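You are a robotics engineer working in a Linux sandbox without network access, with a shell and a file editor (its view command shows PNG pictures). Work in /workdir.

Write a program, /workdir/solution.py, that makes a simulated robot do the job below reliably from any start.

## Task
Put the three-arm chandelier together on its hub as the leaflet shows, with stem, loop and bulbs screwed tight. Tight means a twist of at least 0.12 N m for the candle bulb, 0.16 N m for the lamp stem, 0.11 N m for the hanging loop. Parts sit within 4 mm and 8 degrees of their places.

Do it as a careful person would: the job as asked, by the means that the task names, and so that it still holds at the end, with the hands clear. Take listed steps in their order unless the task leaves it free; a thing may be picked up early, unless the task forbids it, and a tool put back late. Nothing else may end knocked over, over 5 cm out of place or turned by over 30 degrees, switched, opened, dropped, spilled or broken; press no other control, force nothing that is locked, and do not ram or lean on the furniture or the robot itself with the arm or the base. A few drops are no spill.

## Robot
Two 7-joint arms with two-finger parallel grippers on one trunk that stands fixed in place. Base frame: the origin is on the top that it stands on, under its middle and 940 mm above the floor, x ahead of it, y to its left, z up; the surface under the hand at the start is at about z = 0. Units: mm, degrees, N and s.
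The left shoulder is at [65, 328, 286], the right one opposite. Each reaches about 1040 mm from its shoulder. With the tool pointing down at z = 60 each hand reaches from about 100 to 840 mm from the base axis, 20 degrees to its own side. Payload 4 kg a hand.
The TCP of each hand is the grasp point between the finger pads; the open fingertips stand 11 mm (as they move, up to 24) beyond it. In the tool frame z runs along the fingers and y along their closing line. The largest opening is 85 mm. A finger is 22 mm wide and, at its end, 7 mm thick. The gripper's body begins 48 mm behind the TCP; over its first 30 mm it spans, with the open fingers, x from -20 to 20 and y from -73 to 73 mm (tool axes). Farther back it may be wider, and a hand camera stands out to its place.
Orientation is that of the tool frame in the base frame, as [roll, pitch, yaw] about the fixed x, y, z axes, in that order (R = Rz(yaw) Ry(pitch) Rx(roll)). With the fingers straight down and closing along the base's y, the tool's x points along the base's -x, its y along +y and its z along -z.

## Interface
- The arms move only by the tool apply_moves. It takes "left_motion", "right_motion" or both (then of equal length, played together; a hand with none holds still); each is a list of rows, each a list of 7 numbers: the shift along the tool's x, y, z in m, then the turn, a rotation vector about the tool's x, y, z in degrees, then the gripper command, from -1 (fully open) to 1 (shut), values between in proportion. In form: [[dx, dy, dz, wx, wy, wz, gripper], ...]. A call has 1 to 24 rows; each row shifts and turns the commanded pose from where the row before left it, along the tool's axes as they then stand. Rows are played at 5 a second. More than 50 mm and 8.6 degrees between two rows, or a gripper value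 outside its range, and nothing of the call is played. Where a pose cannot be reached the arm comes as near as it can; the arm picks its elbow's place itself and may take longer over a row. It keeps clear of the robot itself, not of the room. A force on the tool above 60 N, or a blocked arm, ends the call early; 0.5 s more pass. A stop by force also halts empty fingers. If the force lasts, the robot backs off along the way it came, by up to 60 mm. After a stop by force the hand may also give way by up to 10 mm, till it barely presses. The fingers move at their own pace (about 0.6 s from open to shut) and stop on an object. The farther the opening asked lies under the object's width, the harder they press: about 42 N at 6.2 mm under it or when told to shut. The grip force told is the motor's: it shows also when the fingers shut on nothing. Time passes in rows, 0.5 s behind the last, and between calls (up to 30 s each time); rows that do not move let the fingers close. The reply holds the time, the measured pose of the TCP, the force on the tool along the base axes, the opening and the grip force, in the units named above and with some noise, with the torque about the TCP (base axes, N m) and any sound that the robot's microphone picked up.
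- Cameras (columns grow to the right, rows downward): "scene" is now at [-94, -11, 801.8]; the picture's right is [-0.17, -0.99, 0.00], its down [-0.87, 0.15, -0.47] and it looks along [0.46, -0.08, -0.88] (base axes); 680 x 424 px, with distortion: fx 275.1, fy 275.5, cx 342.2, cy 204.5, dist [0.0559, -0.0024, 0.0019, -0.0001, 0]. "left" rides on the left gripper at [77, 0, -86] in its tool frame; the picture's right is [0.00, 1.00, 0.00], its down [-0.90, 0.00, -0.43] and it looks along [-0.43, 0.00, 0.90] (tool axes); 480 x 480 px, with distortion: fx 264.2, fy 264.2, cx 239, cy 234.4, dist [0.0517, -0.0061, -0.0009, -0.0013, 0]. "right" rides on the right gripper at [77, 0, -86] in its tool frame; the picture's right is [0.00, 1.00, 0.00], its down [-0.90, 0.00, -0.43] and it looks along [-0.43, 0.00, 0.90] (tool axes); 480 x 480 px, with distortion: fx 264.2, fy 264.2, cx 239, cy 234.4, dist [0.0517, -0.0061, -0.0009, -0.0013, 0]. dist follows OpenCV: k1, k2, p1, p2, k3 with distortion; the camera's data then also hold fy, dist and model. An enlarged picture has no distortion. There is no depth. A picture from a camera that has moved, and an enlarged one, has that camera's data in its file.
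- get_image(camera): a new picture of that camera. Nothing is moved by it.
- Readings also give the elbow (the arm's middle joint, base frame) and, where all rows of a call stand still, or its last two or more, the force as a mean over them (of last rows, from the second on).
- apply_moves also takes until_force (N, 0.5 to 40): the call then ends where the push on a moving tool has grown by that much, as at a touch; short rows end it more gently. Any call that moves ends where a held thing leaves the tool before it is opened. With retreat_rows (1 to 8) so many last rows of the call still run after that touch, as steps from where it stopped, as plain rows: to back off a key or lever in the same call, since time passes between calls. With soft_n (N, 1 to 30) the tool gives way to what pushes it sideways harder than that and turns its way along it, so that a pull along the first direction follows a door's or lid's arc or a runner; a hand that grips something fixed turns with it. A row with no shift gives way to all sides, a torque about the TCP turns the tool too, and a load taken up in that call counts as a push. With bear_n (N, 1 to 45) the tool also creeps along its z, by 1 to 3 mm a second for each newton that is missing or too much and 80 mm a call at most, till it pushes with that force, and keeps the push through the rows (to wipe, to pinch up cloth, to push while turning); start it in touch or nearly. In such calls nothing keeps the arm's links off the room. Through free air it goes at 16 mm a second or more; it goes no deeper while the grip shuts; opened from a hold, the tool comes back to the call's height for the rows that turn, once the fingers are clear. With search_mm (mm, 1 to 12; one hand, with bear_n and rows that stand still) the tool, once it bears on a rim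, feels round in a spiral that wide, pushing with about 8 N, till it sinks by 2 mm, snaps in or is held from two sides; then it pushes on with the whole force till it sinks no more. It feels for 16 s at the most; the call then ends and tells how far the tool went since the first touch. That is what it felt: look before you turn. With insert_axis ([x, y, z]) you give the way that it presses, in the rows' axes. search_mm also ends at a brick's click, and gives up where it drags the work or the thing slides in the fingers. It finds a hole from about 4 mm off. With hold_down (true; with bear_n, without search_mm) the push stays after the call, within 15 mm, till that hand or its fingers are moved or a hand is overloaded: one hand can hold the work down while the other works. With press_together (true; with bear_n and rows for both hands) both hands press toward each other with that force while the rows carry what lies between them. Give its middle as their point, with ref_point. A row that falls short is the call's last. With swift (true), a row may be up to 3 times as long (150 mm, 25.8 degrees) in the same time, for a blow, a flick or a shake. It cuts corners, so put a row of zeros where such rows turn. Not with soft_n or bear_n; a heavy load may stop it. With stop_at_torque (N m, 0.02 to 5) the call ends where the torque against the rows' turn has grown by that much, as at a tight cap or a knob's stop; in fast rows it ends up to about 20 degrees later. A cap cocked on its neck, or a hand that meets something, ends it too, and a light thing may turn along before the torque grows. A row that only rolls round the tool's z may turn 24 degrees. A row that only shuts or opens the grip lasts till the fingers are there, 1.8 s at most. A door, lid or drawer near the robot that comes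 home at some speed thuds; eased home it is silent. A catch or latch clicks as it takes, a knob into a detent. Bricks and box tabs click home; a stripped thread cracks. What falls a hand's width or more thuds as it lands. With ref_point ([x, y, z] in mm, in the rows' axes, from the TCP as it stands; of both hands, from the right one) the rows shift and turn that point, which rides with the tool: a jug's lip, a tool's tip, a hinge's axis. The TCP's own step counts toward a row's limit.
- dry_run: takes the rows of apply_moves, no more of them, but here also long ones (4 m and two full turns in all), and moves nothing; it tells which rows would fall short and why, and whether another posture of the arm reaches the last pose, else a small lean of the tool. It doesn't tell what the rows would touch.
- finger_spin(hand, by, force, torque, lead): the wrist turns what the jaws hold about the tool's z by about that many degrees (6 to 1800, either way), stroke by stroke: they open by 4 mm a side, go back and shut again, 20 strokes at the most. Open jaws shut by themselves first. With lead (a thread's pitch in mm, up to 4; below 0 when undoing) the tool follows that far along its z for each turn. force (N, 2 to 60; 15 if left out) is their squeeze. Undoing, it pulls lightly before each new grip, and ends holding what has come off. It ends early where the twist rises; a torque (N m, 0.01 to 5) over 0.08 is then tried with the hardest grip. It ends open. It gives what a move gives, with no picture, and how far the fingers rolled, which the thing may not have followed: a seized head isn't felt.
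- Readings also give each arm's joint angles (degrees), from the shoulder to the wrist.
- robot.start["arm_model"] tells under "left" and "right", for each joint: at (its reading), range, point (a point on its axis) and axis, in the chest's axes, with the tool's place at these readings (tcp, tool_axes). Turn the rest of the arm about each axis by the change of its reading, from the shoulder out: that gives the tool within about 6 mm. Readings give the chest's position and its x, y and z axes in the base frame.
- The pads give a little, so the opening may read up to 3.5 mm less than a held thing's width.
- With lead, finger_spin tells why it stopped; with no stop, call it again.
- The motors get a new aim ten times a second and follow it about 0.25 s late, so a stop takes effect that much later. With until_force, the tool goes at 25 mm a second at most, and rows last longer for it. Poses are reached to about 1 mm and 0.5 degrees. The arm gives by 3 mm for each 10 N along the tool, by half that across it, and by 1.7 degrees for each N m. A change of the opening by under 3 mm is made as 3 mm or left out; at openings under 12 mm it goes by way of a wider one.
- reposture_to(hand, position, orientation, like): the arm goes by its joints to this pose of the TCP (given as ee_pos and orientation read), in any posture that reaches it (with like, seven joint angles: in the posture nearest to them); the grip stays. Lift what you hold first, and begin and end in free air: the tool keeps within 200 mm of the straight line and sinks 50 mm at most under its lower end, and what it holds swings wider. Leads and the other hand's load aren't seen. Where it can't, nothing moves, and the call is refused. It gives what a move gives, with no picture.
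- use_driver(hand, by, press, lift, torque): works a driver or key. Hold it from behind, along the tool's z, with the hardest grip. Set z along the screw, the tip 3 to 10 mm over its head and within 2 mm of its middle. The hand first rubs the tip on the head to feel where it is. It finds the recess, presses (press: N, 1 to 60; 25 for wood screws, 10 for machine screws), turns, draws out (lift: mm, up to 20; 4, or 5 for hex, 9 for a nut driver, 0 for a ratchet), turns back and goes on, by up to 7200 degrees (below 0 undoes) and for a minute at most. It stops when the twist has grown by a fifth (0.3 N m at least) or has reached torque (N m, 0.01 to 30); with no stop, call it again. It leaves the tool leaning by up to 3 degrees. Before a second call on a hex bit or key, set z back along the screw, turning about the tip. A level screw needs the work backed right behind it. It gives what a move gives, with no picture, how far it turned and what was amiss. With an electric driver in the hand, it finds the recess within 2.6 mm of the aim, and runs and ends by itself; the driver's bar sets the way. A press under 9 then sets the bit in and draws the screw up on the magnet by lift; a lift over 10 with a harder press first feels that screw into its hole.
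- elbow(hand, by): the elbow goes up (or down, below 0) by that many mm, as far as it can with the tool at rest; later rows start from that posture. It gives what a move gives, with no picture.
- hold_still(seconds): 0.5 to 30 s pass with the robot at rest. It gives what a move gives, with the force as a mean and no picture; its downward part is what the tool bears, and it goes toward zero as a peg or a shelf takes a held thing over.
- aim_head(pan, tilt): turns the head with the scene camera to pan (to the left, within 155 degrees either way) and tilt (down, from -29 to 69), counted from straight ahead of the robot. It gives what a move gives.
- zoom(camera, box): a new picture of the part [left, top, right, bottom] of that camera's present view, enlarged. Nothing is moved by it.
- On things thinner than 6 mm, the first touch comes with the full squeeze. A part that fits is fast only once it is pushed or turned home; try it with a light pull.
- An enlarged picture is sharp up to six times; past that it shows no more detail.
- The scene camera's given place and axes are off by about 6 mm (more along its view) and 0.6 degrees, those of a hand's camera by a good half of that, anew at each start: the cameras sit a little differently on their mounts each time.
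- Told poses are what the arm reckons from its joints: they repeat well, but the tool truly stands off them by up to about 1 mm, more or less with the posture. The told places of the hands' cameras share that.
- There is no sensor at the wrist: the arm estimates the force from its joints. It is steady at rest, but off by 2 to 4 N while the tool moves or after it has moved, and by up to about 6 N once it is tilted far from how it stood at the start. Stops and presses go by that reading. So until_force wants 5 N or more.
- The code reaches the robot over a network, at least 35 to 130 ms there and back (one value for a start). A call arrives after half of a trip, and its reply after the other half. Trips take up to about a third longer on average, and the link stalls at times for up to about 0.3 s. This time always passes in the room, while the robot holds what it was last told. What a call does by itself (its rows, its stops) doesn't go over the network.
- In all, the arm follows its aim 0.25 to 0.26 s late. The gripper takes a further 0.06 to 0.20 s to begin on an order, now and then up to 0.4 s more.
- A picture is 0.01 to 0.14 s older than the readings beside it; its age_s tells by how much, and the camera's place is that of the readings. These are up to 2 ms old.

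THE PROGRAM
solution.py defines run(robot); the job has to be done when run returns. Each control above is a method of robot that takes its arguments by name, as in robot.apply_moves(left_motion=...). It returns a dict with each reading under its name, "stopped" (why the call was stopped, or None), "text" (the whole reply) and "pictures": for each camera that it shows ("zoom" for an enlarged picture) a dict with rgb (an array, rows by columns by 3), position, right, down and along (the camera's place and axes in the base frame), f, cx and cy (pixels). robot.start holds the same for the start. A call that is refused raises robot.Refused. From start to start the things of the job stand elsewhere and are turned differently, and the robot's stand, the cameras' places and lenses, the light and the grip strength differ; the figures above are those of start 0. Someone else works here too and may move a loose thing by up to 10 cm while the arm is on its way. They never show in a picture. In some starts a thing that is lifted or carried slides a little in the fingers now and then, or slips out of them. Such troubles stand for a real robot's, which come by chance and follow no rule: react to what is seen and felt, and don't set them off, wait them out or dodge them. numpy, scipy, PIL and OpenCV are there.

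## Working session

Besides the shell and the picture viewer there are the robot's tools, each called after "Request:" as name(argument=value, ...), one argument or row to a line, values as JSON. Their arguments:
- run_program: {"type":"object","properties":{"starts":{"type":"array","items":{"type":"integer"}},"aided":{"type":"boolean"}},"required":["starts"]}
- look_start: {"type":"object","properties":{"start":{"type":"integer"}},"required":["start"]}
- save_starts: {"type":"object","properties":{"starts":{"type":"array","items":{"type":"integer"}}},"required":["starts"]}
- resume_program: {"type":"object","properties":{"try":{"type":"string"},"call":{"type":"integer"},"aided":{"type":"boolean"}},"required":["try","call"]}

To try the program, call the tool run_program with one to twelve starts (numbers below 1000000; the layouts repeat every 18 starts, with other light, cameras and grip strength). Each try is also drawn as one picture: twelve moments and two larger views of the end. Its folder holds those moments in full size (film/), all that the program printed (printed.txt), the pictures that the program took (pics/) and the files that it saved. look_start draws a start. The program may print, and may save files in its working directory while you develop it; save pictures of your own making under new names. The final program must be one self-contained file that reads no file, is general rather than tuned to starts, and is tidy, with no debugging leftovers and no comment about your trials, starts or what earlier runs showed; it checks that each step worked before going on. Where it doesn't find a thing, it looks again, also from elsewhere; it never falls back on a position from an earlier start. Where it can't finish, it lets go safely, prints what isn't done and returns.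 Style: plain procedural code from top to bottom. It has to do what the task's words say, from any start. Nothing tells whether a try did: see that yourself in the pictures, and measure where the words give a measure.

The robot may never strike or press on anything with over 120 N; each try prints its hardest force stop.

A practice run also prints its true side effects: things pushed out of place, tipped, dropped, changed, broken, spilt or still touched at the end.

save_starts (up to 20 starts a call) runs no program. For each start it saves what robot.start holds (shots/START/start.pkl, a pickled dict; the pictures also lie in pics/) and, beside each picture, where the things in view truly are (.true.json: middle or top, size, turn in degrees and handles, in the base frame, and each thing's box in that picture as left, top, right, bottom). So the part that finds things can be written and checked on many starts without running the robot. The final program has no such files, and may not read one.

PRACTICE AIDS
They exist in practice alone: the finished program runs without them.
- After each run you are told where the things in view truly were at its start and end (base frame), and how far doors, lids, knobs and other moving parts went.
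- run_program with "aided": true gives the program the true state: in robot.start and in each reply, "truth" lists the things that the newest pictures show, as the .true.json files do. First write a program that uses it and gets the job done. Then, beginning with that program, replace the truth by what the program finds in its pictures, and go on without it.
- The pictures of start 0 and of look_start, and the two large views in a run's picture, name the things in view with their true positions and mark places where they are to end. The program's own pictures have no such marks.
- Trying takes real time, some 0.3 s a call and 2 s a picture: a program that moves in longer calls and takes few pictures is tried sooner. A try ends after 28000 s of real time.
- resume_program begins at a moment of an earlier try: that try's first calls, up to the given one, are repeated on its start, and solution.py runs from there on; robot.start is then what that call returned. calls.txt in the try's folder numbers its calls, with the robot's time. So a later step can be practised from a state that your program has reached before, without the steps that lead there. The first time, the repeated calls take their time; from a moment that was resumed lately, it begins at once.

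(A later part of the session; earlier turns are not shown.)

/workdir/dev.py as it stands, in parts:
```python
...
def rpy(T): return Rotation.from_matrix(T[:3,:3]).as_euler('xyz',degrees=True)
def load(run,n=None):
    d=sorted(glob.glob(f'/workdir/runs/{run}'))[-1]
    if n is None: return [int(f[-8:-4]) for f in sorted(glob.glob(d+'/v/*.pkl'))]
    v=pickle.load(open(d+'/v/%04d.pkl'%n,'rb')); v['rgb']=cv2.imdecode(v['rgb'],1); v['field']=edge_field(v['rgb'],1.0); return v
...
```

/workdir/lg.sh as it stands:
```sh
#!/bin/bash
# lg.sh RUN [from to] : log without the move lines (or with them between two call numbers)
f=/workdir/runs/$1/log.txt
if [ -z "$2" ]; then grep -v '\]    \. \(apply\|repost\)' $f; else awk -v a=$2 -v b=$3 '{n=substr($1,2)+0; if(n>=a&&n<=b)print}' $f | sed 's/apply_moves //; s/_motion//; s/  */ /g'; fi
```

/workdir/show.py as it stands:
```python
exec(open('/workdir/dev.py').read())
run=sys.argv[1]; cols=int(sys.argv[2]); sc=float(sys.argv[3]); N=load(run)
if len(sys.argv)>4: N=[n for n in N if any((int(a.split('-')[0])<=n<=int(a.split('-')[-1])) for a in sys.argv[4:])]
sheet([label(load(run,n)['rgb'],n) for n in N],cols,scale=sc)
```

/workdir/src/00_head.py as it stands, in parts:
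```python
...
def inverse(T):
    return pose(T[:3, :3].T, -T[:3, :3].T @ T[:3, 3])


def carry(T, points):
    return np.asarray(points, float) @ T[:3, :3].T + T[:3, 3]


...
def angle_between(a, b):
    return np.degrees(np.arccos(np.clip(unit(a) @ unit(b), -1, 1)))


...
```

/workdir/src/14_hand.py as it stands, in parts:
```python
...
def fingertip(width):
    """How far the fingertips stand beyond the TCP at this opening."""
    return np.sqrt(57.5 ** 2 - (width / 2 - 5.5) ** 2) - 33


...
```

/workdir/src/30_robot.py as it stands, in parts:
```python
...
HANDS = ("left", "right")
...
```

```bash
cd /workdir && for s in 125 138; do echo == $s; ./lg.sh 038_start$s | grep -v 'either_way 4\|correct_camera\|THING\|circle_hub\|look_closely\|take_stock' | cut -c1-190 | awk '/FLIPPED cover/{f=1} f' | grep -n 'cover\|TROUBLE\|FLIPPED' | head -48; done
```

```text
== 125
1:[599 776] FLIPPED cover True
6:[660 829]   fit either_way 2.0 cover 1.05 d0.0/0.0 [164.3 103.1  16.6] err [-1.7  1.1 -0.4] tilt 180
252:[740 976] FLIPPED cup False
253:[740 976] > add_part cover cpu 162
256:[803 1033]   fit either_way 3 cover 0.97 d0.0/0.3 [164.7 102.9  24.2] err [-1.3  0.9  7.2] tilt 180
260:[804 1033] PLAN cover left cost 5.2 lean 9 slant 170 tip [ 1. -1. 13.] w 58 72 at [163. 102.  31.]
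261:[811 1062] FLOOR cover 0.1 [-179.   -0.   99.]
263:[812 1062] PLAN cover left cost 5.3 lean 9 slant 170 tip [ 0. -0. 12.] w 58 72 at [164. 101.  32.]
264:[815 1065]   fit pick 1.5 cover 1.04 d0.4/0.2 [165.1 102.5  16.6] err [-0.9  0.5 -0.4] tilt 180
272:[849 1114]   fit measure 2 cover 1.07 d0.8/0.3 [426.3 177.7 209.6] err [ 0.3 -1.3  0.6] tilt 86 r[-0.7  2.   0.7] s[ 1.  -0.3  0.5]
273:[849 1114]   fit either_way 2 cover 0.86 d0.5/1.5 [426.5 184.3 209.1] err [0.5 5.3 0.1] tilt 86 r[-0.8  2.1  0.6] s[0.9 0.5 0.8]
274:[849 1114]   fit measure 2 cover 1.05 d2.2/0.1 [428.5 177.9 209. ] err [ 2.5 -1.1  0. ] tilt 86 l[ 2.1 -0.6 -0.4] s[ 1.  -1.3  0.6]
275:[849 1114]   fit either_way 2 cover 0.86 d0.4/1.5 [428.7 184.4 208.4] err [ 2.7  5.4 -0.6] tilt 86 l[ 2.2 -0.7 -0.5] s[ 1.  -0.4  0.7]
276:[853 1116]   fit measure 2 cover 1.06 d0.1/0.1 [426.4 178.1 209.7] err [ 0.4 -0.9  0.7] tilt 86 r[-0.8  1.8  0.5] s[ 0.9 -0.5  0.5]
277:[853 1116]   fit either_way 2 cover 0.85 d0.5/1.4 [426.6 184.6 209.2] err [0.6 5.6 0.2] tilt 86 r[-0.9  2.1  0.2] s[0.8 0.3 0.8]
278:[853 1116]   fit measure 2 cover 1.04 d2.0/0.1 [428.3 178.3 209. ] err [ 2.3 -0.7 -0. ] tilt 86 l[ 1.9 -0.7 -0.5] s[ 0.8 -1.3  0.8]
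279:[853 1116]   fit either_way 2 cover 0.85 d0.4/1.5 [428.6 184.8 208.4] err [ 2.6  5.8 -0.6] tilt 86 l[ 2.  -0.8 -0.7] s[ 0.8 -0.4  0.7]
287:[876 1147]   fit measure 2 cover 1.04 d0.7/1.0 [308.  -48.2 154. ] err [ 0.  -1.2 -1. ] tilt 0 l[ 0.8 -0.4  0.4] s[ 0.4  0.2 -0.2]
288:[876 1147]   fit either_way 2 cover 0.89 d0.5/0.8 [307.7 -48.7 146.5] err [-0.3 -1.7 -8.5] tilt 0 l[ 0.5 -0.9  1.2] s[ 0.5  0.4 -0.3]
289:[876 1147]   fit measure 2 cover 1.03 d0.7/0.6 hub 0.77 d1.9/0.4 arm 0.94 d1.9/0.4 arm 1.15 d1.9/0.4 [308.2 -47.9 154.5] err [ 0.2 -0.9 -0.5] tilt 0 l[-0.1  0.4  0.8] s[0.4 0.6 4.1]
290:[880 1149]   fit measure 2 cover 1.02 d0.9/0.4 [306.7 -48.9 135.8] err [-0.3 -0.9 -0.2] tilt 0 l[ 0.7 -0.3  0.5] s[ 0.6  0.1 -0. ]
291:[880 1149]   fit either_way 2 cover 0.93 d0.9/1.2 [306.3 -49.5 128. ] err [-0.7 -1.5 -8. ] tilt 0 l[ 0.3 -1.1  1.2] s[ 0.9  0.4 -0.2]
292:[880 1149]   fit measure 2 cover 1.02 d0.3/0.1 hub 0.82 d2.1/0.5 arm 1.01 d2.0/0.5 arm 1.14 d2.1/0.5 [306.8 -48.7 136. ] err [-0.2 -0.7  0. ] tilt 0 l[-0.3 -0.1  0.6] s[0.5 1.1 3.9]
293:[884 1152]   fit measure 2 cover 1.08 d0.5/0.3 [306.8 -49.2 124.3] err [-0.2 -1.2 -0.7] tilt 1 l[ 0.7 -0.3  0.8] s[ 0.6 -0.  -0.1]
294:[884 1152]   fit either_way 2 cover 0.98 d0.7/1.0 [306.6 -49.7 116.7] err [-0.4 -1.7 -8.3] tilt 1 l[ 0.4 -0.9  1.3] s[ 0.9  0.2 -0.2]
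295:[884 1152]   fit measure 2 cover 1.08 d0.2/0.2 hub 0.89 d2.1/0.6 arm 0.93 d2.0/0.6 arm 1.17 d2.2/0.6 [306.9 -49.2 124.4] err [-0.1 -1.2 -0.6] tilt 1 l[-0.1 -0.5  1.4] s[0.2 0.9 4.1]
296:[888 1156]   fit measure 2 cover 1.03 d1.0/0.6 [306.7 -49.6 100.3] err [-0.3 -0.6 -0.7] tilt 0 l[ 0.4 -0.4  0.6] s[ 0.5 -0.  -0.1]
297:[888 1156]   fit either_way 2 cover 1.02 d0.2/0.3 [306.6 -49.8  93.1] err [-0.4 -0.8 -7.9] tilt 0 l[ 0.4 -0.6  1.1] s[ 0.6  0.  -0.1]
298:[888 1156]   fit measure 2 cover 0.99 d0.4/0.6 hub 0.91 d2.1/0.7 arm 0.87 d2.0/0.7 arm 1.21 d2.2/0.7 [306.8 -49.5 100.6] err [-0.2 -0.5 -0.4] tilt 0 l[ 0.3 -0.3  1.7] s[0.  0.9 4.2]
299:[892 1174]   fit measure 2 cover 1.04 d1.2/2.1 [306.7 -50.3 100. ] err [-0.3 -0.3 -1. ] tilt 1 l[ 0.6 -0.6  1. ] s[ 0.2 -0.1  0. ]
300:[892 1174]   fit either_way 2 cover 1.00 d0.0/0.1 [306.6 -50.6  92.9] err [-0.4 -0.6 -8.1] tilt 1 l[ 0.6 -0.6  1. ] s[ 0.2 -0.1  0. ]
301:[892 1174]   fit measure 2 cover 0.99 d0.5/0.8 hub 0.91 d2.8/1.3 arm 0.93 d3.1/1.3 arm 1.21 d2.5/1.3 [306.8 -50.1 100.3] err [-0.2 -0.1 -0.7] tilt 1 l[ 0.1 -0.6  1.6] s[0.1 1.1 3.6]
302:[896 1176]   fit measure 2 cover 1.01 d0.6/0.8 [306.5 -51.2 100.8] err [-0.5 -1.2 -0.2] tilt 1 l[ 0.6 -0.4  0.9] s[ 0.3  0.  -0.1]
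303:[896 1176]   fit either_way 2 cover 0.99 d0.1/0.2 [306.4 -51.4  93.6] err [-0.6 -1.4 -7.4] tilt 1 l[ 0.5 -0.5  1.2] s[ 0.4  0.1 -0.1]
304:[896 1176]   fit measure 2 cover 0.99 d0.4/0.6 hub 0.90 d3.0/1.4 arm 0.95 d3.4/1.4 arm 1.03 d2.8/1.4 [306.6 -51.  101.1] err [-0.4 -1.   0.1] tilt 1 l[ 0.1 -0.7  2.1] s[0.5 0.6 1.9]
305:[900 1194]   fit measure 2 cover 1.01 d1.4/0.2 [305.1 -50.7 100.9] err [ 0.1 -0.7 -0.1] tilt 0 l[ 0.7 -0.2  0.5] s[ 0.4 -0.1 -0. ]
306:[900 1194]   fit either_way 2 cover 0.98 d0.0/0.1 [305.1 -50.7  93.9] err [ 0.1 -0.7 -7.1] tilt 0 l[ 0.6 -0.2  0.2] s[ 0.3 -0.2 -0. ]
307:[900 1194]   fit measure 2 cover 1.02 d0.3/0.4 hub 0.90 d3.9/1.4 arm 0.94 d4.2/1.4 arm 1.19 d3.5/1.4 [305.2 -50.6 101.1] err [ 0.2 -0.6  0.1] tilt 0 l[ 0.  -0.1  1.5] s[-0.3  1.   3.5]
308:[904 1196]   fit measure 2 cover 1.02 d0.4/0.5 [305.2 -51.2 101. ] err [ 0.2 -1.2  0. ] tilt 0 l[ 0.7 -0.2  0.8] s[ 0.5 -0.3 -0. ]
309:[904 1196]   fit either_way 2 cover 1.03 d0.3/0.4 [305.1 -51.4  93.8] err [ 0.1 -1.4 -7.2] tilt 0 l[ 0.6 -0.4  1.2] s[ 0.6 -0.2 -0. ]
310:[904 1196]   fit measure 2 cover 1.01 d0.2/0.3 hub 0.91 d3.8/1.6 arm 0.99 d4.2/1.6 arm 1.02 d3.4/1.6 [305.2 -51.1 101.2] err [ 0.2 -1.1  0.2] tilt 0 l[ 0.1 -0.6  2.2] s[0.6 0.4 1.8]
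311:[905 1200] TROUBLE the cover does not go onto its seat
312:[905 1200] > add_part cover cpu 191
320:[920 1214]   fit measure 2 cover 1.02 d0.3/0.3 [307.5 -51.5 155.7] err [-0.5 -0.5 -0.3] tilt 1 l[ 0.9 -0.3  0.5] s[ 0.3  0.1 -0. ]
321:[920 1214]   fit either_way 2 cover 0.84 d0.5/0.6 [307.4 -51.8 148.3] err [-0.6 -0.8 -7.7] tilt 1 l[ 0.7 -0.8  0.8] s[ 0.5  0.3 -0.1]
322:[920 1214]   fit measure 2 cover 1.01 d0.3/0.3 hub 0.68 d2.1/1.2 arm 0.86 d1.9/1.2 arm 1.09 d2.1/1.2 [307.5 -51.4 155.9] err [-0.5 -0.4 -0.1] tilt 1 l[0.8 0.2 1.3] s[0.5 0.7 2.1]
323:[924 1217]   fit measure 2 cover 1.09 d0.4/0.3 [306.7 -50.1 135.8] err [-0.3 -1.1 -0.2] tilt 1 l[ 0.8 -0.   0.3] s[ 0.4 -0.1  0. ]
324:[924 1217]   fit either_way 2 cover 0.98 d0.9/1.1 [306.4 -50.8 128.1] err [-0.6 -1.8 -7.9] tilt 1 l[ 0.5 -0.8  0.9] s[ 0.7  0.2 -0. ]
== 138
1:[518 677] FLIPPED cover True
6:[578 726]   fit either_way 2.0 cover 1.19 d0.0/0.0 [497.7 151.9  17.1] err [-0.3 -0.1  0.1] tilt 180
252:[659 876] FLIPPED cup False
253:[659 876] > add_part cover cpu 126
257:[720 932]   fit either_way 3 cover 1.04 d0.1/0.2 [497.5 152.2  24.3] err [-0.5  0.2  7.3] tilt 180
260:[721 932] PLAN cover left cost 4.9 lean 0 slant 180 tip [-0. -0. 14.] w 58 72 at [497. 152.  30.]
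261:[728 971] FLOOR cover -0.1 [180.  -1.  51.]
263:[729 971] PLAN cover left cost 4.9 lean 1 slant 180 tip [-0. -0. 13.] w 58 72 at [498. 152.  31.]
264:[732 975]   fit pick 1.5 cover 1.14 d0.1/0.3 [497.6 151.8  16.6] err [-0.4 -0.2 -0.4] tilt 180
274:[766 1030]   fit measure 2 cover 0.95 d0.6/0.4 [476.1 228.4 210.3] err [-0.9 -0.6  0.3] tilt 90 r[ 0.1 -0.1 -2. ] s[1.  0.1 1. ]
275:[766 1030]   fit either_way 2 cover 0.73 d0.7/2.5 [476.4 236.  210.2] err [-0.6  7.   0.2] tilt 90 r[ 0.3 -0.3 -1.8] s[-0.5 -1.6  0.1]
276:[766 1030]   fit measure 2 cover 0.95 d1.9/0.1 [476.  230.  209.4] err [-1.   1.  -0.6] tilt 90 l[-0.9  0.8 -1.5] s[-0.1  0.7  0.9]
277:[766 1030]   fit either_way 2 cover 0.73 d0.4/2.6 [476.  237.3 209.2] err [-1.   8.3 -0.8] tilt 90 l[-1.   0.9 -1.1] s[-1.3 -0.8 -0.1]
278:[770 1032]   fit measure 2 cover 1.00 d0.3/0.1 [476.1 228.6 210.3] err [-0.9 -0.4  0.3] tilt 90 r[-0.1  0.1 -2.3] s[ 0.8 -0.1  1.1]
279:[770 1032]   fit either_way 2 cover 0.76 d0.1/0.1 [476.1 235.6 210.2] err [-0.9  6.6  0.2] tilt 90 r[-0.1  0.1 -2.4] s[ 0.2 -1.7  1.4]
280:[770 1032]   fit measure 2 cover 1.00 d2.3/0.1 [476.2 230.7 209.4] err [-0.8  1.7 -0.6] tilt 90 l[-0.9  0.7 -2. ] s[-0.6  0.4  1. ]
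281:[770 1032]   fit either_way 2 cover 0.76 d0.1/0.3 [476.2 237.8 209.2] err [-0.8  8.8 -0.8] tilt 90 l[-0.9  0.9 -1.9] s[-1.  -1.   0.4]
289:[794 1069]   fit measure 2 cover 1.05 d0.4/0.8 [356.6   3.  153.7] err [-0.4 -0.  -1.3] tilt 1 l[ 0.7 -1.   0. ] s[-0.1  0.6  0.2]
290:[794 1069]   fit either_way 2 cover 0.90 d0.4/0.5 [356.7   3.3 147. ] err [-0.3  0.3 -8. ] tilt 1 l[ 0.7 -0.7 -0.6] s[-0.2  0.5 -0.1]
291:[794 1069]   fit measure 2 cover 1.05 d0.1/0.1 hub 0.81 d1.3/0.2 arm 0.83 d1.3/0.2 arm 1.14 d1.3/0.2 [356.6   3.  153.8] err [-0.4  0.  -1.2] tilt 1 l[-0.2 -0.5 -1.5] s[-0.5  1.3  5. ]
292:[798 1071]   fit measure 2 cover 1.11 d0.4/0.4 [356.5   2.  135. ] err [-0.5 -0.  -1. ] tilt 0 l[ 0.5 -1.2  0.4] s[-0.1  0.6  0.1]
293:[798 1071]   fit either_way 2 cover 0.98 d0.8/1.1 [356.3   1.5 127.3] err [-0.7 -0.5 -8.7] tilt 0 l[ 0.3 -1.8  1.4] s[ 0.2  0.9 -0.2]
294:[798 1071]   fit measure 2 cover 1.10 d0.1/0.0 hub 0.87 d1.5/0.3 arm 1.01 d1.5/0.3 arm 1.19 d1.5/0.3 [356.5   2.  135. ] err [-0.5  0.  -1. ] tilt 0 l[-0.3 -1.2 -1.4] s[-0.   0.4  5.1]
295:[802 1074]   fit measure 2 cover 1.11 d0.8/0.2 [356.9   2.  122.9] err [-0.1  0.  -1.1] tilt 0 l[ 0.4 -1.4  0.8] s[0.1 0.6 0.1]
296:[802 1074]   fit either_way 2 cover 1.01 d0.6/1.0 [356.7   1.6 115.3] err [-0.3 -0.4 -8.7] tilt 0 l[ 0.2 -2.   1.5] s[ 0.2  0.8 -0.2]
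297:[802 1074]   fit measure 2 cover 1.10 d0.1/0.1 hub 0.87 d1.7/0.3 arm 0.95 d1.7/0.3 arm 1.18 d1.7/0.3 [356.9   2.1 123. ] err [-0.1  0.1 -1. ] tilt 0 l[-0.5 -1.4 -0.6] s[0.2 0.4 5.1]
298:[806 1078]   fit measure 2 cover 1.05 d0.6/0.2 [356.9   2.5 100.4] err [-0.1  0.5 -1.6] tilt 1 l[ 0.3 -1.2  1. ] s[ 0.1  0.5 -0. ]
299:[806 1078]   fit either_way 2 cover 0.97 d0.3/0.5 [357.    2.7  93.6] err [-0.   0.7 -8.4] tilt 1 l[ 0.4 -1.  -0.1] s[-0.   0.4 -0.1]
300:[806 1078]   fit measure 2 cover 1.03 d0.4/0.5 hub 0.87 d1.3/0.4 arm 0.88 d1.3/0.4 arm 1.23 d1.3/0.4 [357.    2.7 100.7] err [-0.   0.7 -1.3] tilt 1 l[-0.7 -0.6 -0.3] s[-1.6  0.6  4.2]
301:[810 1089]   fit measure 2 cover 1.06 d1.1/0.9 [355.2   2.1  99.4] err [-0.8  0.1 -1.6] tilt 0 l[ 0.4 -1.5  1.2] s[ 0.2  0.7 -0.2]
302:[810 1089]   fit either_way 2 cover 0.98 d0.4/0.7 [355.3   2.2  92.8] err [-0.7  0.2 -8.2] tilt 0 l[ 0.6 -1.2  0. ] s[ 0.1  0.6 -0. ]
303:[810 1089]   fit measure 2 cover 1.02 d0.6/0.6 hub 0.87 d1.5/0.9 arm 1.02 d1.7/0.9 arm 1.24 d1.3/0.9 [355.3   2.3  99.9] err [-0.7  0.3 -1.1] tilt 0 l[-0.7 -0.9  1. ] s[-2.7  2.4  3.6]
304:[814 1092]   fit measure 2 cover 1.07 d0.4/0.5 [355.5   2.   99.8] err [-0.5  0.  -2.2] tilt 0 l[ 0.3 -1.5  1.2] s[ 0.2  0.6 -0.2]
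305:[814 1092]   fit either_way 2 cover 1.02 d0.3/0.4 [355.3   1.8  92.6] err [-0.7 -0.2 -9.4] tilt 0 l[ 0.2 -1.7  1.4] s[ 0.3  0.7 -0.2]
306:[814 1092]   fit measure 2 cover 1.03 d0.6/0.7 hub 0.87 d1.5/0.9 arm 1.02 d1.6/0.9 arm 1.23 d1.2/0.9 [355.6   2.3 100.3] err [-0.4  0.3 -1.7] tilt 0 l[-0.8 -0.9  1.4] s[-2.6  2.3  3.5]
307:[818 1110]   fit measure 2 cover 1.04 d0.9/0.6 [355.6   0.9  99.7] err [-0.4 -0.1 -2.3] tilt 1 l[ 0.3 -1.5  1. ] s[ 0.2  0.6 -0.1]
308:[818 1110]   fit either_way 2 cover 0.98 d0.2/0.4 [355.7   1.1  92.9] err [-0.3  0.1 -9.1] tilt 1 l[ 0.3 -1.3 -0.1] s[0.2 0.5 0. ]
309:[818 1110]   fit measure 2 cover 1.02 d0.5/0.6 hub 0.86 d1.9/2.2 arm 0.66 d2.5/2.2 arm 1.24 d1.4/2.2 [355.7   1.1 100.1] err [-0.3  0.1 -1.9] tilt 1 l[-0.5 -1.   0.5] s[-1.7  0.2  4.7]
310:[822 1113]   fit measure 2 cover 1.07 d0.6/0.9 [355.4   1.2  99.6] err [-0.6  0.2 -2.4] tilt 1 l[ 0.2 -1.6  1.3] s[ 0.2  0.7 -0.2]
311:[822 1113]   fit either_way 2 cover 1.04 d0.1/0.2 [355.3   1.   92.5] err [-0.7  0.  -9.5] tilt 1 l[ 0.2 -1.7  1.3] s[ 0.3  0.7 -0.1]
312:[822 1113]   fit measure 2 cover 1.02 d0.6/0.8 hub 0.89 d1.7/2.0 arm 0.64 d2.2/2.0 arm 1.23 d1.2/2.0 [355.5   1.4 100.1] err [-0.5  0.4 -1.9] tilt 1 l[-0.2 -1.2 -0.2] s[-0.3  0.3  4.9]
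313:[823 1117] TROUBLE the cover does not go onto its seat
314:[823 1117] > add_part cover cpu 165
322:[838 1132]   fit measure 2 cover 1.04 d0.6/0.2 [356.5   2.8 155. ] err [-0.5 -0.2 -1. ] tilt 0 l[ 0.7 -0.9 -0.1] s[-0.   0.7  0.1]
323:[838 1132]   fit either_way 2 cover 0.89 d0.4/0.5 [356.6   3.1 148.4] err [-0.4  0.1 -7.6] tilt 0 l[ 0.7 -0.6 -0.7] s[-0.2  0.5 -0.1]
324:[838 1132]   fit measure 2 cover 1.04 d0.1/0.1 hub 0.78 d1.2/0.3 arm 0.89 d1.1/0.3 arm 1.12 d1.3/0.3 [356.5   2.9 155.1] err [-0.5 -0.1 -0.9] tilt 0 l[-0.3 -0.5 -0.7] s[-0.3  1.4  5.2]
325:[842 1135]   fit measure 2 cover 1.09 d0.5/0.4 [355.9   1.7 135.4] err [-0.1 -0.3 -1.6] tilt 0 l[ 0.5 -1.   0.4] s[ 0.1  0.6 -0. ]
326:[842 1135]   fit either_way 2 cover 0.99 d0.9/1.2 [355.7   1.1 127.7] err [-0.3 -0.9 -9.3] tilt 0 l[ 0.3 -1.8  1.6] s[ 0.3  1.  -0.3]
```

```bash
cd /workdir && ./lg.sh 038_start125 853 892 | grep -v either_way | cut -c1-230; cat > t13.py <<'E'
exec(open('/workdir/dev.py').read())
for run,ns in (('038_start125',(876,888,896)),('038_start138',(794,806,814))):
  for n in ns:
    v=load(run,n); H,Th,C=v['state']
    for h in HANDS:
        p=H[h]['load']
        if p: print(run,n,h,'tip',carry(p['grip'],fingertip(p['width'])*Z),'slant',angle_between(p['grip'][:3,2],-Z),'width',H[h]['width'], 'yaw to hub', rpy(inverse([t for t in Th if t['kind']=='hub'][0]['pose'])@H[h]['tool']))
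E
python3 t13.py; python3 show.py 038_start125 3 0.8 886-888
```

```text
[853 1116] fit measure 2 cover 1.06 d0.1/0.1 [426.4 178.1 209.7] err [ 0.4 -0.9 0.7] tilt 86 r[-0.8 1.8 0.5] s[ 0.9 -0.5 0.5]
[853 1116] fit measure 2 cover 1.04 d2.0/0.1 [428.3 178.3 209. ] err [ 2.3 -0.7 -0. ] tilt 86 l[ 1.9 -0.7 -0.5] s[ 0.8 -1.3 0.8]
[854 1118] . r {'right': 2} [427.5 94.6 216.8] F [-2.1 3.1 -2. ] M [-0.18 0.04 -0.56] w 70.4 g 0.1 j7 83.3 
[855 1121] . r {'right': 16, 'until_force': 8} [428.2 169.3 209.5] F [-1.8 1.7 -1.7] M [-0.24 -0.04 -0.57] w 70.4 g 0.0 j7 82.0 
[856 1123] . r {'right': 1} [428.3 169.3 210. ] F [-2.5 1.6 -2.6] M [-0.17 0.07 -0.63] w 57.6 g 25.7 j7 81.5 
[857 1124] . l {'left': 1} [426.6 194.2 210.6] F [2.3 3. 2.1] M [ 0.2 -0.2 -0.57] w 70.1 g 0.1 j7 -41.7 
[858 1126] . l {'left': 6} [426.7 313.9 220.7] F [2.2 3.1 2.5] M [ 0.2 -0.23 -0.63] w 70.1 g 0.0 j7 -47.1 
[859 1128] . r {'right': 6} [425.7 49.9 220. ] F [-1.6 4. -2.3] M [-0.25 0.23 -0.57] w 57.6 g 25.8 j7 84.1 
[859 1128] > mount right cpu 184
[861 1132] . r {'right': 18} [ 306.7 -338.6 289.6] F [-1.5 1.4 -2. ] M [-0.25 -0.01 -0.24] w 57.6 g 25.6 j7 -29.2 
[863 1134] . l {'left': 10} [306.6 241.5 289.7] F [1. 2. 0.6] M [-0.06 -0.08 -0.26] w 70.1 g 0.2 j7 -53.4 
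[864 1139] . reposture_to l {} [306.8 241.3 290.2] F [1.4 3.5 1. ] M [-0.1 -0.09 -0.2 ] w 70.1 g 0.0 j7 -41.9 
[864 1139] > follow_lamp right cpu 184
[867 1139] fit follow_lamp 4 jig 1.02 d0.3/0.1 [307. -47.6 26.6] 
[867 1139] fit follow_lamp 2.0 jig 1.02 d0.0/0.0 [307. -47.6 26.6] 
[870 1139] fit follow_lamp 4 hub 0.89 d1.9/0.4 arm 0.97 d1.9/0.4 arm 1.16 d2.0/0.4 arm 1.15 d1.8/0.4 [308.3 -47.9 87.9] l[-0.4 -0.3 0.2] s[-0.2 -0.3 4.3]
[870 1139] > bring_over right cpu 185
[872 1145] . r {'right': 22} [308.7 -47.8 258.1] F [ 0.7 0.7 -2.1] M [-0.15 0.12 -0.04] w 57.6 g 25.3 j7 4.7 
[873 1147] . r {'right': 4} [308.5 -48.1 162.8] F [-0.4 1. -1.1] M [-0.2 -0.08 0.05] w 57.6 g 25.3 j7 1.7 
[873 1147] > insert right cpu 185
[876 1147] fit measure 2 cover 1.04 d0.7/1.0 [308. -48.2 154. ] err [ 0. -1.2 -1. ] tilt 0 l[ 0.8 -0.4 0.4] s[ 0.4 0.2 -0.2]
[876 1147] fit measure 2 cover 1.03 d0.7/0.6 hub 0.77 d1.9/0.4 arm 0.94 d1.9/0.4 arm 1.15 d1.9/0.4 [308.2 -47.9 154.5] err [ 0.2 -0.9 -0.5] tilt 0 l[-0.1 0.4 0.8] s[0.4 0.6 4.1]
[877 1149] . r {'right': 5} [307.2 -48.6 144.8] F [-0.1 1.2 0.6] M [-0.28 -0.04 0.19] w 57.6 g 25.6 j7 0.8 
[880 1149] fit measure 2 cover 1.02 d0.9/0.4 [306.7 -48.9 135.8] err [-0.3 -0.9 -0.2] tilt 0 l[ 0.7 -0.3 0.5] s[ 0.6 0.1 -0. ]
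[880 1149] fit measure 2 cover 1.02 d0.3/0.1 hub 0.82 d2.1/0.5 arm 1.01 d2.0/0.5 arm 1.14 d2.1/0.5 [306.8 -48.7 136. ] err [-0.2 -0.7 0. ] tilt 0 l[-0.3 -0.1 0.6] s[0.5 1.1 3.9]
[881 1152] . r {'right': 6, 'until_force': 6} [307.2 -48.9 133.4] F [ 0.8 -0.2 -0.9] M [0.03 0.03 0.14] w 57.6 g 25.0 j7 0.1 
[884 1152] fit measure 2 cover 1.08 d0.5/0.3 [306.8 -49.2 124.3] err [-0.2 -1.2 -0.7] tilt 1 l[ 0.7 -0.3 0.8] s[ 0.6 -0. -0.1]
[884 1152] fit measure 2 cover 1.08 d0.2/0.2 hub 0.89 d2.1/0.6 arm 0.93 d2.0/0.6 arm 1.17 d2.2/0.6 [306.9 -49.2 124.4] err [-0.1 -1.2 -0.6] tilt 1 l[-0.1 -0.5 1.4] s[0.2 0.9 4.1]
[885 1156] . r {'right': 11, 'until_force': 6} [307.7 -48.7 109.2] F [-0.3 -0.1 1.4] M [ 0.04 0.05 -0.04] w 57.6 g 25.5 j7 -0.9 stopped in row 11 (right hand): the force on the tool changed by as much as was asked; the 
[888 1156] fit measure 2 cover 1.03 d1.0/0.6 [306.7 -49.6 100.3] err [-0.3 -0.6 -0.7] tilt 0 l[ 0.4 -0.4 0.6] s[ 0.5 -0. -0.1]
[888 1156] fit measure 2 cover 0.99 d0.4/0.6 hub 0.91 d2.1/0.7 arm 0.87 d2.0/0.7 arm 1.21 d2.2/0.7 [306.8 -49.5 100.6] err [-0.2 -0.5 -0.4] tilt 0 l[ 0.3 -0.3 1.7] s[0. 0.9 4.2]
[889 1174] . r {'right': 2, 'bear_n': 10, 'search_mm': 3, 'insert_axis': [-0.0187877376338464, -0.006938753472895339, 0.9997994171906904]} [307. -51. 108.4] F [-0.7 -1.7 7. ] M [-0.16 -0.42 -0.03] w 57.0 g 23.0 j7 -3.3 ['the right
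[892 1174] fit measure 2 cover 1.04 d1.2/2.1 [306.7 -50.3 100. ] err [-0.3 -0.3 -1. ] tilt 1 l[ 0.6 -0.6 1. ] s[ 0.2 -0.1 0. ]
[892 1174] fit measure 2 cover 0.99 d0.5/0.8 hub 0.91 d2.8/1.3 arm 0.93 d3.1/1.3 arm 1.21 d2.5/1.3 [306.8 -50.1 100.3] err [-0.2 -0.1 -0.7] tilt 1 l[ 0.1 -0.6 1.6] s[0.1 1.1 3.6]
038_start125 876 right tip [ 0.  0. -3.] slant 0.0 width 57.6 yaw to hub [-179.95   -0.03   -0.05]
038_start125 888 right tip [-0.66  0.26 -2.52] slant 0.945354588712844 width 57.6 yaw to hub [179.75  -0.73  -0.05]
038_start125 896 right tip [ 0.03  0.85 -3.43] slant 2.2769790996406263 width 57.0 yaw to hub [-179.85   -1.43    1.14]
038_start138 794 right tip [ 0.  0. -3.] slant 0.0 width 56.0 yaw to hub [-180.      0.02    0.21]
038_start138 806 right tip [-0.27  0.33 -2.06] slant 0.3013078906722298 width 56.0 yaw to hub [179.5   -0.08  -0.19]
038_start138 814 right tip [ 0.1   0.23 -2.45] slant 0.4445942057171823 width 56.0 yaw to hub [179.8    0.22   1.01]
```

View /workdir/tmp/m.png

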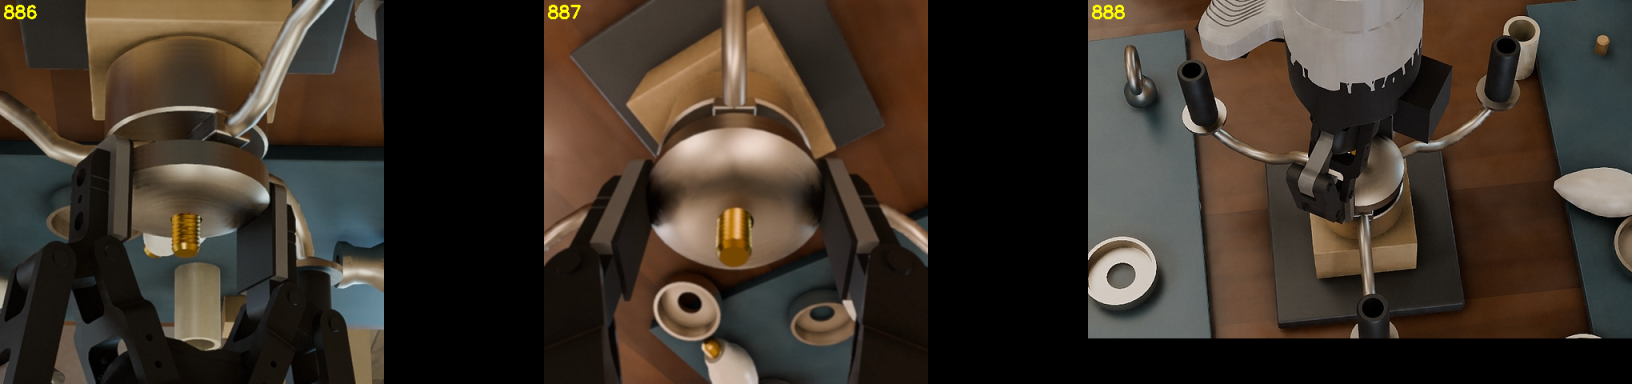

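```bash
cd /workdir && for s in 125 17 15; do echo == $s; ./lg.sh 038_start$s | grep -v 'either_way\|correct_camera\|circle_hub\|take_stock' | awk '/add_part arm/{exit} {print}' | grep 'loop\|TROUBLE\|survey' | cut -c1-190| head -24; done; echo; ./lg.sh 038_start138 | grep -v 'either_way\|correct_camera\|circle_hub\|take_stock' | awk '/add_part arm/{exit} {print}' | grep -v THING | cut -c1-260 | head -24; cat t9.py
```

```text
== 125
[55 91] > survey cpu 4
[113 134] THING loop loose [ 354. -447.   11.] err [-1.  -0.   0.7] tilt 94
[114 134] PLAN loop right cost 6.3 lean 16 slant 90 tip [-1. -4.  4.] w 24 31 at [ 333. -451.   31.]
[122 174]   fit look_closely 3 loop 0.92 d2.8/0.6 [ 355.2 -446.7    8.3] err [ 0.2  0.3 -1.7] tilt 94
[122 174] FLOOR loop -2.5 [ 93. -23.  87.]
[122 174] > survey cpu 42
[184 232] THING loop loose [ 354. -448.   11.] err [-0.6 -0.6  0.8] tilt 94
[185 232] PLAN loop right cost 6.4 lean 16 slant 90 tip [-1. -4.  4.] w 24 31 at [ 333. -452.   31.]
[193 263]   fit look_closely 3 loop 0.93 d2.3/0.8 [ 355.3 -446.8    8.7] err [ 0.3  0.2 -1.3] tilt 94
[193 263] FLOOR loop -2.1 [ 93. -23.  87.]
[194 263] PLAN loop right cost 6.6 lean 16 slant 90 tip [-1. -4. -2.] w 24 38 at [ 328. -451.   31.]
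[197 266]   fit pick 1.5 loop 0.92 d0.8/0.5 [ 354.2 -447.5   10.4] err [-0.8 -0.5  0.4] tilt 94
[212 290]   fit measure 2 loop 0.84 d0.9/1.8 [345.9 191.7 203.5] err [ 1.9 -0.3 -0.5] tilt 46 l[-0.3  1.7  1.2] s[ 0.1 -0.5 -0.5]
[212 290]   fit measure 2 loop 0.84 d2.1/0.4 [344.  191.8 203.6] err [-0.  -0.2 -0.4] tilt 46 r[ 2.   0.2 -0.1] s[-0.1  0.7 -0.5]
[216 292]   fit measure 2 loop 0.85 d0.5/1.0 [345.7 190.9 203.9] err [ 1.7 -1.1 -1.1] tilt 46 l[-0.9  1.4  1.2] s[ 1.1 -1.2  0.6]
[216 292]   fit measure 2 loop 0.84 d2.2/0.5 [343.9 191.9 203.9] err [-0.1 -0.1 -1.1] tilt 46 r[1.9 0.3 0.5] s[0.3 0.  0.4]
== 17
[54 86] > survey cpu 4
[112 128] THING loop loose [ 355. -448.   11.] err [-1.2 -0.7  0.7] tilt 94
[113 128] PLAN loop right cost 6.3 lean 15 slant 90 tip [-1. -4.  4.] w 24 31 at [ 334. -452.   31.]
[121 169]   fit look_closely 3 loop 0.94 d1.8/1.0 [ 355.7 -447.2    9. ] err [-0.3 -0.2 -1. ] tilt 94
[121 169] FLOOR loop -1.6 [ 94. -22.  87.]
[122 169] PLAN loop right cost 6.3 lean 15 slant 90 tip [-1. -4. -2.] w 24 38 at [ 329. -452.   31.]
[125 171]   fit pick 1.5 loop 0.96 d0.6/0.5 [ 354.9 -447.3   10.5] err [-1.1 -0.3  0.5] tilt 94
[140 196]   fit measure 2 loop 0.86 d0.8/1.9 [346.8 192.2 203.4] err [-0.2  0.2 -0.6] tilt 46 l[0.2 0.2 0.7] s[-0.2  1.  -0.6]
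[140 196]   fit measure 2 loop 0.87 d0.9/0.6 [346.1 192.4 204.2] err [-0.9  0.4  0.2] tilt 46 r[ 0.5  0.8 -0. ] s[-0.5  0.1  0.5]
[144 197]   fit measure 2 loop 0.88 d0.5/0.8 [346.6 191.5 203.7] err [-0.4 -0.5 -0.3] tilt 46 l[-0.2  0.2  1.3] s[ 0.4 -0.   0.6]
[144 197]   fit measure 2 loop 0.87 d1.1/0.1 [345.9 192.2 204.2] err [-1.1  0.2  0.2] tilt 46 r[0.6 0.8 0.7] s[-0.3  0.3  0.3]
== 15
[57 96] > survey cpu 4
[115 138] THING loop loose [ 409. -499.   11.] err [-1.3 -1.1  1.5] tilt 95
[116 138] PLAN loop right cost 6.0 lean 14 slant 90 tip [-1. -4.  4.] w 24 38 at [ 388. -503.   32.]
[124 179]   fit look_closely 3 loop 0.94 d0.9/0.9 [ 408.7 -498.2    9.6] err [-1.3 -0.2  0.6] tilt 95
[124 179] FLOOR loop -0.7 [ 95. -21.  86.]
[125 179] PLAN loop right cost 6.1 lean 14 slant 90 tip [-1. -4. -2.] w 24 38 at [ 382. -502.   32.]
[128 182]   fit pick 1.5 loop 0.92 d0.6/0.4 [ 407.9 -498.2    9.9] err [-2.1 -0.2  0.9] tilt 95
[144 209]   fit measure 2 loop 0.85 d1.1/2.9 [396.5 142.6 205.3] err [-0.5 -0.4 -0.7] tilt 46 l[ 0.9 -0.1  0.5] s[-0.   0.1  0.2]
[144 209]   fit measure 2 loop 0.85 d1.2/0.1 [396.4 142.4 206.5] err [-0.6 -0.6  0.5] tilt 46 r[ 0.1  1.  -0.6] s[-0.1 -0.3  0.1]
[148 210]   fit measure 2 loop 0.89 d0.3/0.2 [396.3 142.5 205.1] err [-0.7 -0.5 -0.9] tilt 46 l[ 1.2 -0.2  1.3] s[ 0.1  0.2 -0.1]
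[148 210]   fit measure 2 loop 0.88 d1.7/0.0 [396.2 142.4 206.8] err [-0.8 -0.6  0.8] tilt 46 r[ 0.1  1.5 -0.7] s[-0.1 -0.4 -0.4]

[0 0] > get_bearings cpu 0
[53 83] > survey cpu 4
[111 130] > pick cpu 38
[111 130] > choose_pick cpu 38
[112 130] PLAN loop left cost 12.3 lean 13 slant 90 tip [-2. -4. -2.] w 24 38 at [ 159. -350.   37.]
[119 170]   fit look_closely 3 trim board 1.04 d1.6/0.7 [ 351.4 -266.4   12.2] err [-1.6 -1.4 -0.8] tilt 0
[119 170]   fit look_closely 3 bulb 1.14 d0.9/0.4 [ 263.8 -373.1   26.6] err [-1.2 -0.1  0.6] tilt 90
[119 170]   fit look_closely 3 sleeve 1.14 d0.6/0.3 [ 175.5 -281.    32. ] err [-0.5 -0.  -0. ] tilt 0
[119 170]   fit look_closely 3 bulb 0.91 d0.8/0.4 [ 354.2 -347.    26. ] err [-0.8 -1.  -0. ] tilt 90
[119 170]   fit look_closely 3 loop 0.97 d1.9/1.3 [ 175.7 -367.4   15. ] err [-2.3  0.6  0. ] tilt 99
[119 170] FLOOR loop 1.7 [ 98. -12.  49.]
[119 170] > choose_pick cpu 42
[119 170] > pick cpu 42
[119 170] > choose_pick cpu 42
[123 178] PLAN loop right cost 12.5 lean 40 slant 60 tip [-0. -3. -4.] w 24 38 at [ 161. -360.   33.]
[130 187]   fit look_closely 3 trim board 0.98 d2.1/0.5 [ 352.1 -264.5   12.1] err [-0.9  0.5 -0.9] tilt 0
[130 187]   fit look_closely 3 bulb 0.93 d1.7/0.4 [ 264.6 -372.1   25.6] err [-0.4  0.9 -0.4] tilt 90
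[130 187]   fit look_closely 3 sleeve 1.10 d1.0/0.3 [ 175.5 -280.8   31.1] err [-0.5  0.2 -0.9] tilt 0
[130 187]   fit look_closely 3 bulb 1.08 d1.6/0.5 [ 354.8 -345.7   26.1] err [-0.2  0.3  0.1] tilt 90
[130 187]   fit look_closely 3 loop 1.03 d1.4/1.1 [ 176.9 -366.9   13.5] err [-1.1  1.1 -1.5] tilt 99
[130 187] FLOOR loop 0.1 [ 99. -12.  50.]
[130 187] > choose_pick cpu 43
[131 187] PLAN loop right cost 12.6 lean 40 slant 60 tip [-0. -3. -4.] w 24 38 at [ 163. -361.   33.]
[134 190]   fit pick 1.5 loop 0.94 d0.5/0.8 [ 176.8 -366.2   13.5] err [-1.2  1.8 -1.5] tilt 99
exec(open('/workdir/dev.py').read())
R={0:'028_start0',1:'028_start1',2:'031_start20',13:'031_start31',**{s:f'028_start{s}' for s in range(3,13)},**{s:f'035_start{s}' for s in range(14,18)}}
rng=np.random.default_rng(0)
for s in sorted(R)[int(sys.argv[1])::2]:
    for f in sorted(glob.glob(f'runs/{R[s]}/v/*.pkl'))[30:]:
        H,Th,C=pickle.load(open(f,'rb'))['state']
        if sum(t['kind'] in PARTS for t in Th)>10: break
    for h in HANDS: hands[h].update(H[h])
    things[:]=Th; link.update(hub=known('fitted','hub')[0],fresh=True)
    link['area']=ConvexHull(np.concatenate([carry(T, skin(k))[:, :2] for k,T in bodies() if k in STANDS])).equations
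    stands=[b for b in bodies() if b[0] in STANDS]
    base=[(t,t['pose']) for t in known('loose',*PARTS)]
    res=[]
    for rep in range(6):
        things[:]=Th
        for t,T in base:
            c=pose(place=middle(t['kind'],T))
            T=c@twist(np.r_[rng.normal(0,.6,3),np.radians(rng.normal(0,1.5 if t['kind']=='loop' else .6,3))])@inverse(c)@T
            t['pose']=shift(0,0,np.clip(-above_floor(t['kind'],T,stands),0,4)-0.3)@T
        row=[]
        for kind in PARTS:
            p=next(pick_plans(known('loose',kind),HANDS),None)
            row.append(p['cost'] if p else 99)
            if known('loose',kind): forget(p['part'] if p else known('loose',kind)[0])
        res.append(row)
    res=np.array(res)
    print('%2d n%d'%(s,len(base)),' '.join('%s%.0f/%.0f'%(k[:2],a,b) for k,a,b in zip(PARTS,np.median(res,0),res.max(0))),flush=True)
```

```bash
cd /workdir && ./lg.sh 038_start138 134 175 | cut -c1-330 | head -40; for r in 028_start12 031_start30 036_start138 036_start120; do echo $r; ls runs/$r | head -8 | tr '\n' ' '; cat runs/$r/printed.txt | head; [ -f runs/$r/log.txt ] && grep 'PLAN loop' runs/$r/log.txt; done
```

```text
[134 190] fit pick 1.5 loop 0.94 d0.5/0.8 [ 176.8 -366.2 13.5] err [-1.2 1.8 -1.5] tilt 99
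[135 194] . r {'right': 16, 'until_force': 8} [ 163.4 -360.3 32.8] F [ 0.9 -2.3 -0.9] M [ 0.47 0.14 -0.08] w 37.9 g 0.1 j7 146.2 
[136 196] . r {'right': 1} [ 163.5 -360.3 32.8] F [ 1.1 -2.2 -0.8] M [ 0.44 0.14 -0.07] w 23.9 g 30.1 j7 146.2 
[137 197] . r {'right': 5} [ 163.2 -361.2 48.3] F [-0.6 -0.3 -2.6] M [ 0.28 0.04 -0.21] w 23.9 g 29.5 j7 147.0 
[138 199] . r {'right': 5} [ 208.2 -423.7 140.1] F [ 1.2 -1.5 0.6] M [-0.04 -0.09 0.07] w 23.9 g 30.0 j7 156.0 
[138 199] > hand_over right cpu 44
[140 205] . r {'right': 24} [ 318.3 -323.6 289.8] F [-1. -0.1 0.1] M [-0.25 -0.29 -0.11] w 23.7 g 30.2 j7 9.0 
[141 207] . r {'right': 10} [ 356.9 -288.2 290. ] F [-0.9 -1.7 -2.8] M [ 0.35 -0.13 -0.17] w 23.7 g 30.4 j7 -48.8 
[142 210] . reposture_to r {} [ 356.5 -288.2 289.8] F [-0.8 -0.4 -0.9] M [ 0. 0.02 -0.1 ] w 23.7 g 30.2 j7 -37.1 
[142 210] > hand_over right cpu 44
[142 210] > hand_over right cpu 44
[142 210] > hand_over right cpu 44
[142 210] > hand_over right cpu 44
[142 210] > finish cpu 44
[142 210] > put_down right cpu 44
[144 217] . r {'right': 23} [254.4 151.6 143.9] F [-0.5 0. -0.5] M [-0.09 -0.16 -0.02] w 23.7 g 29.6 j7 -139.4 
[145 218] . r {'right': 4} [293.2 152.2 98.4] F [ 0.4 -1.5 0. ] M [-0.08 -0.01 0.3 ] w 23.7 g 30.0 j7 -140.7 
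[146 222] . r {'right': 16, 'until_force': 7} [330.8 151.9 52.1] F [-0.2 -1.3 1.1] M [-0.02 0.13 0.16] w 23.7 g 29.6 j7 -142.0 
[147 224] . r {'right': 5, 'until_force': 7} [330.5 151.9 37.2] F [0.5 0.3 0.8] M [-0.27 0.23 -0.06] w 23.7 g 29.9 j7 -143.4 
[148 225] . r {'right': 1} [330.6 151.9 37.3] F [0.6 0.1 1.2] M [-0.22 0.23 -0.04] w 36.4 g 0.0 j7 -143.4 
[149 227] . r {'right': 7} [253.4 151.7 144. ] F [-0.2 -1.1 1.1] M [-0.03 -0.15 0.22] w 36.4 g 0.0 j7 -139.4 
[151 233] . r {'right': 23} [ 379.5 -520.6 399.4] F [-0.7 0.9 0.1] M [-0.3 -0.07 0.1 ] w 36.4 g 0.1 j7 34.1 
[151 233] > add_part arm cpu 44
[151 233] > survey cpu 44
[153 235] . l {'left': 7} [356.8 426.2 390.2] F [ 0.3 0.2 -0.6] M [ 0.04 0.1 -0.22] w 38.4 g 0.0 j7 17.8 
[156 238] . l {'left': 8} [187.9 427. 390. ] F [ 1.2 -0.3 -2.2] M [ 0.22 0.27 -0.03] w 38.4 g 0.0 j7 15.1 
[159 241] . l {'left': 10} [188.3 189.7 389.2] F [ 0.3 1.2 -1.3] M [ 0. 0.22 -0.07] w 38.4 g 0.0 j7 -28.3 
[162 243] . l {'left': 8} [357.1 189.6 389.9] F [-0.7 0. -0.2] M [ 0.17 -0.25 -0.2 ] w 38.4 g 0.1 j7 -26.5 
[165 246] . l {'left': 8} [506.5 188.9 389.9] F [-0.5 -1.1 -1.3] M [ 0.26 -0.18 -0.1 ] w 38.4 g 0.1 j7 -24.3 
[168 249] . l {'left': 10} [507. 427.3 390.3] F [ 0. -1.3 -0.4] M [ 0.28 -0.23 -0.26] w 38.4 g 0.0 j7 7.8 
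[171 252] . l {'left': 11} [456.4 131.6 390. ] F [-1.3 0.6 -1.1] M [ 0.16 -0.24 -0.29] w 38.4 g 0.0 j7 -43.1 
[174 255] . l {'left': 9} [457. 342.1 389.9] F [ 0.2 -1.6 -0.4] M [ 0.3 -0.11 -0.03] w 38.4 g 0.1 j7 4.4 
028_start12
calls.txt film.png log.txt printed.txt solution.py v Setback: the loop has to be gripped anew.
Setback: the loop has slid in the fingers.
Setback: the fingers missed the cup.
Setback: reposture_to was refused: it found no way there; nothing moved.
Setback: reposture_to was refused: it found no way there; nothing moved.
The chandelier is assembled.
[529 648] PLAN loop right cost 12.3 lean 39 slant 60 tip [-0. -5. -5.] w 24 38 at [ 162. -362.   33.]
[537 660] PLAN loop right cost 12.5 lean 40 slant 60 tip [-0. -3. -4.] w 24 38 at [ 163. -361.   33.]
[619 751] PLAN loop left cost 4.0 lean 8 slant 105 tip [-0. -6.  6.] w 24 38 at [239. 150.  39.]
[627 770] PLAN loop left cost 3.9 lean 7 slant 105 tip [-0. -9.  0.] w 24 38 at [244. 151.  37.]
031_start30
calls.txt film.png log.txt printed.txt solution.py v Setback: the loop had to be put down.
Setback: the bulb slipped out of the fingers.
Setback: the bulb had to be put down.
The chandelier is assembled.
[507 681] PLAN loop right cost 12.4 lean 39 slant 60 tip [-0. -3. -4.] w 24 38 at [ 163. -362.   34.]
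[515 693] PLAN loop right cost 12.6 lean 40 slant 60 tip [-0. -3. -4.] w 24 38 at [ 163. -360.   33.]
[594 786] PLAN loop left cost 4.2 lean 11 slant 105 tip [-0. -6.  6.] w 24 38 at [241. 148.  38.]
[602 800] PLAN loop left cost 4.0 lean 8 slant 105 tip [-0. -6.  6.] w 24 38 at [240. 148.  39.]
036_start138
calls.txt film film.png pics printed.txt solution.py Setback: the arm has slid in the fingers.
Setback: the cover slipped out of the fingers.
Setback: the cover does not go onto its seat.
Setback: the cover does not go onto its seat.
Setback: the cover does not go onto its seat.
Setback: the cover had to be put down.
Setback: the cover has slid in the fingers.
Setback: the cover had to be put down.
Setback: the cover has slid in the fingers.
Setback: the cover had to be put down.
036_start120
calls.txt film film.png pics printed.txt solution.py Setback: the loop has to be gripped in another way.
Setback: the right arm did not arrive: stopped in row 12 (left hand): the arm was blocked; the commanded pose is now the measured one.
Setback: the right arm did not arrive: stopped in row 5 (left hand): the force on the tool passed its limit at 60 N (the readings are from after the stop); the commanded pose is now the measured one.
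Setback: apply_moves was refused: row 1 steps farther than a row can; nothing moved.
Setback: apply_moves was refused: row 1 steps farther than a row can; nothing moved.
Setback: the loop had to be put down.
Setback: the sleeve has slid in the fingers.
Setback: the bulb had to be put down.
The chandelier is assembled.
```

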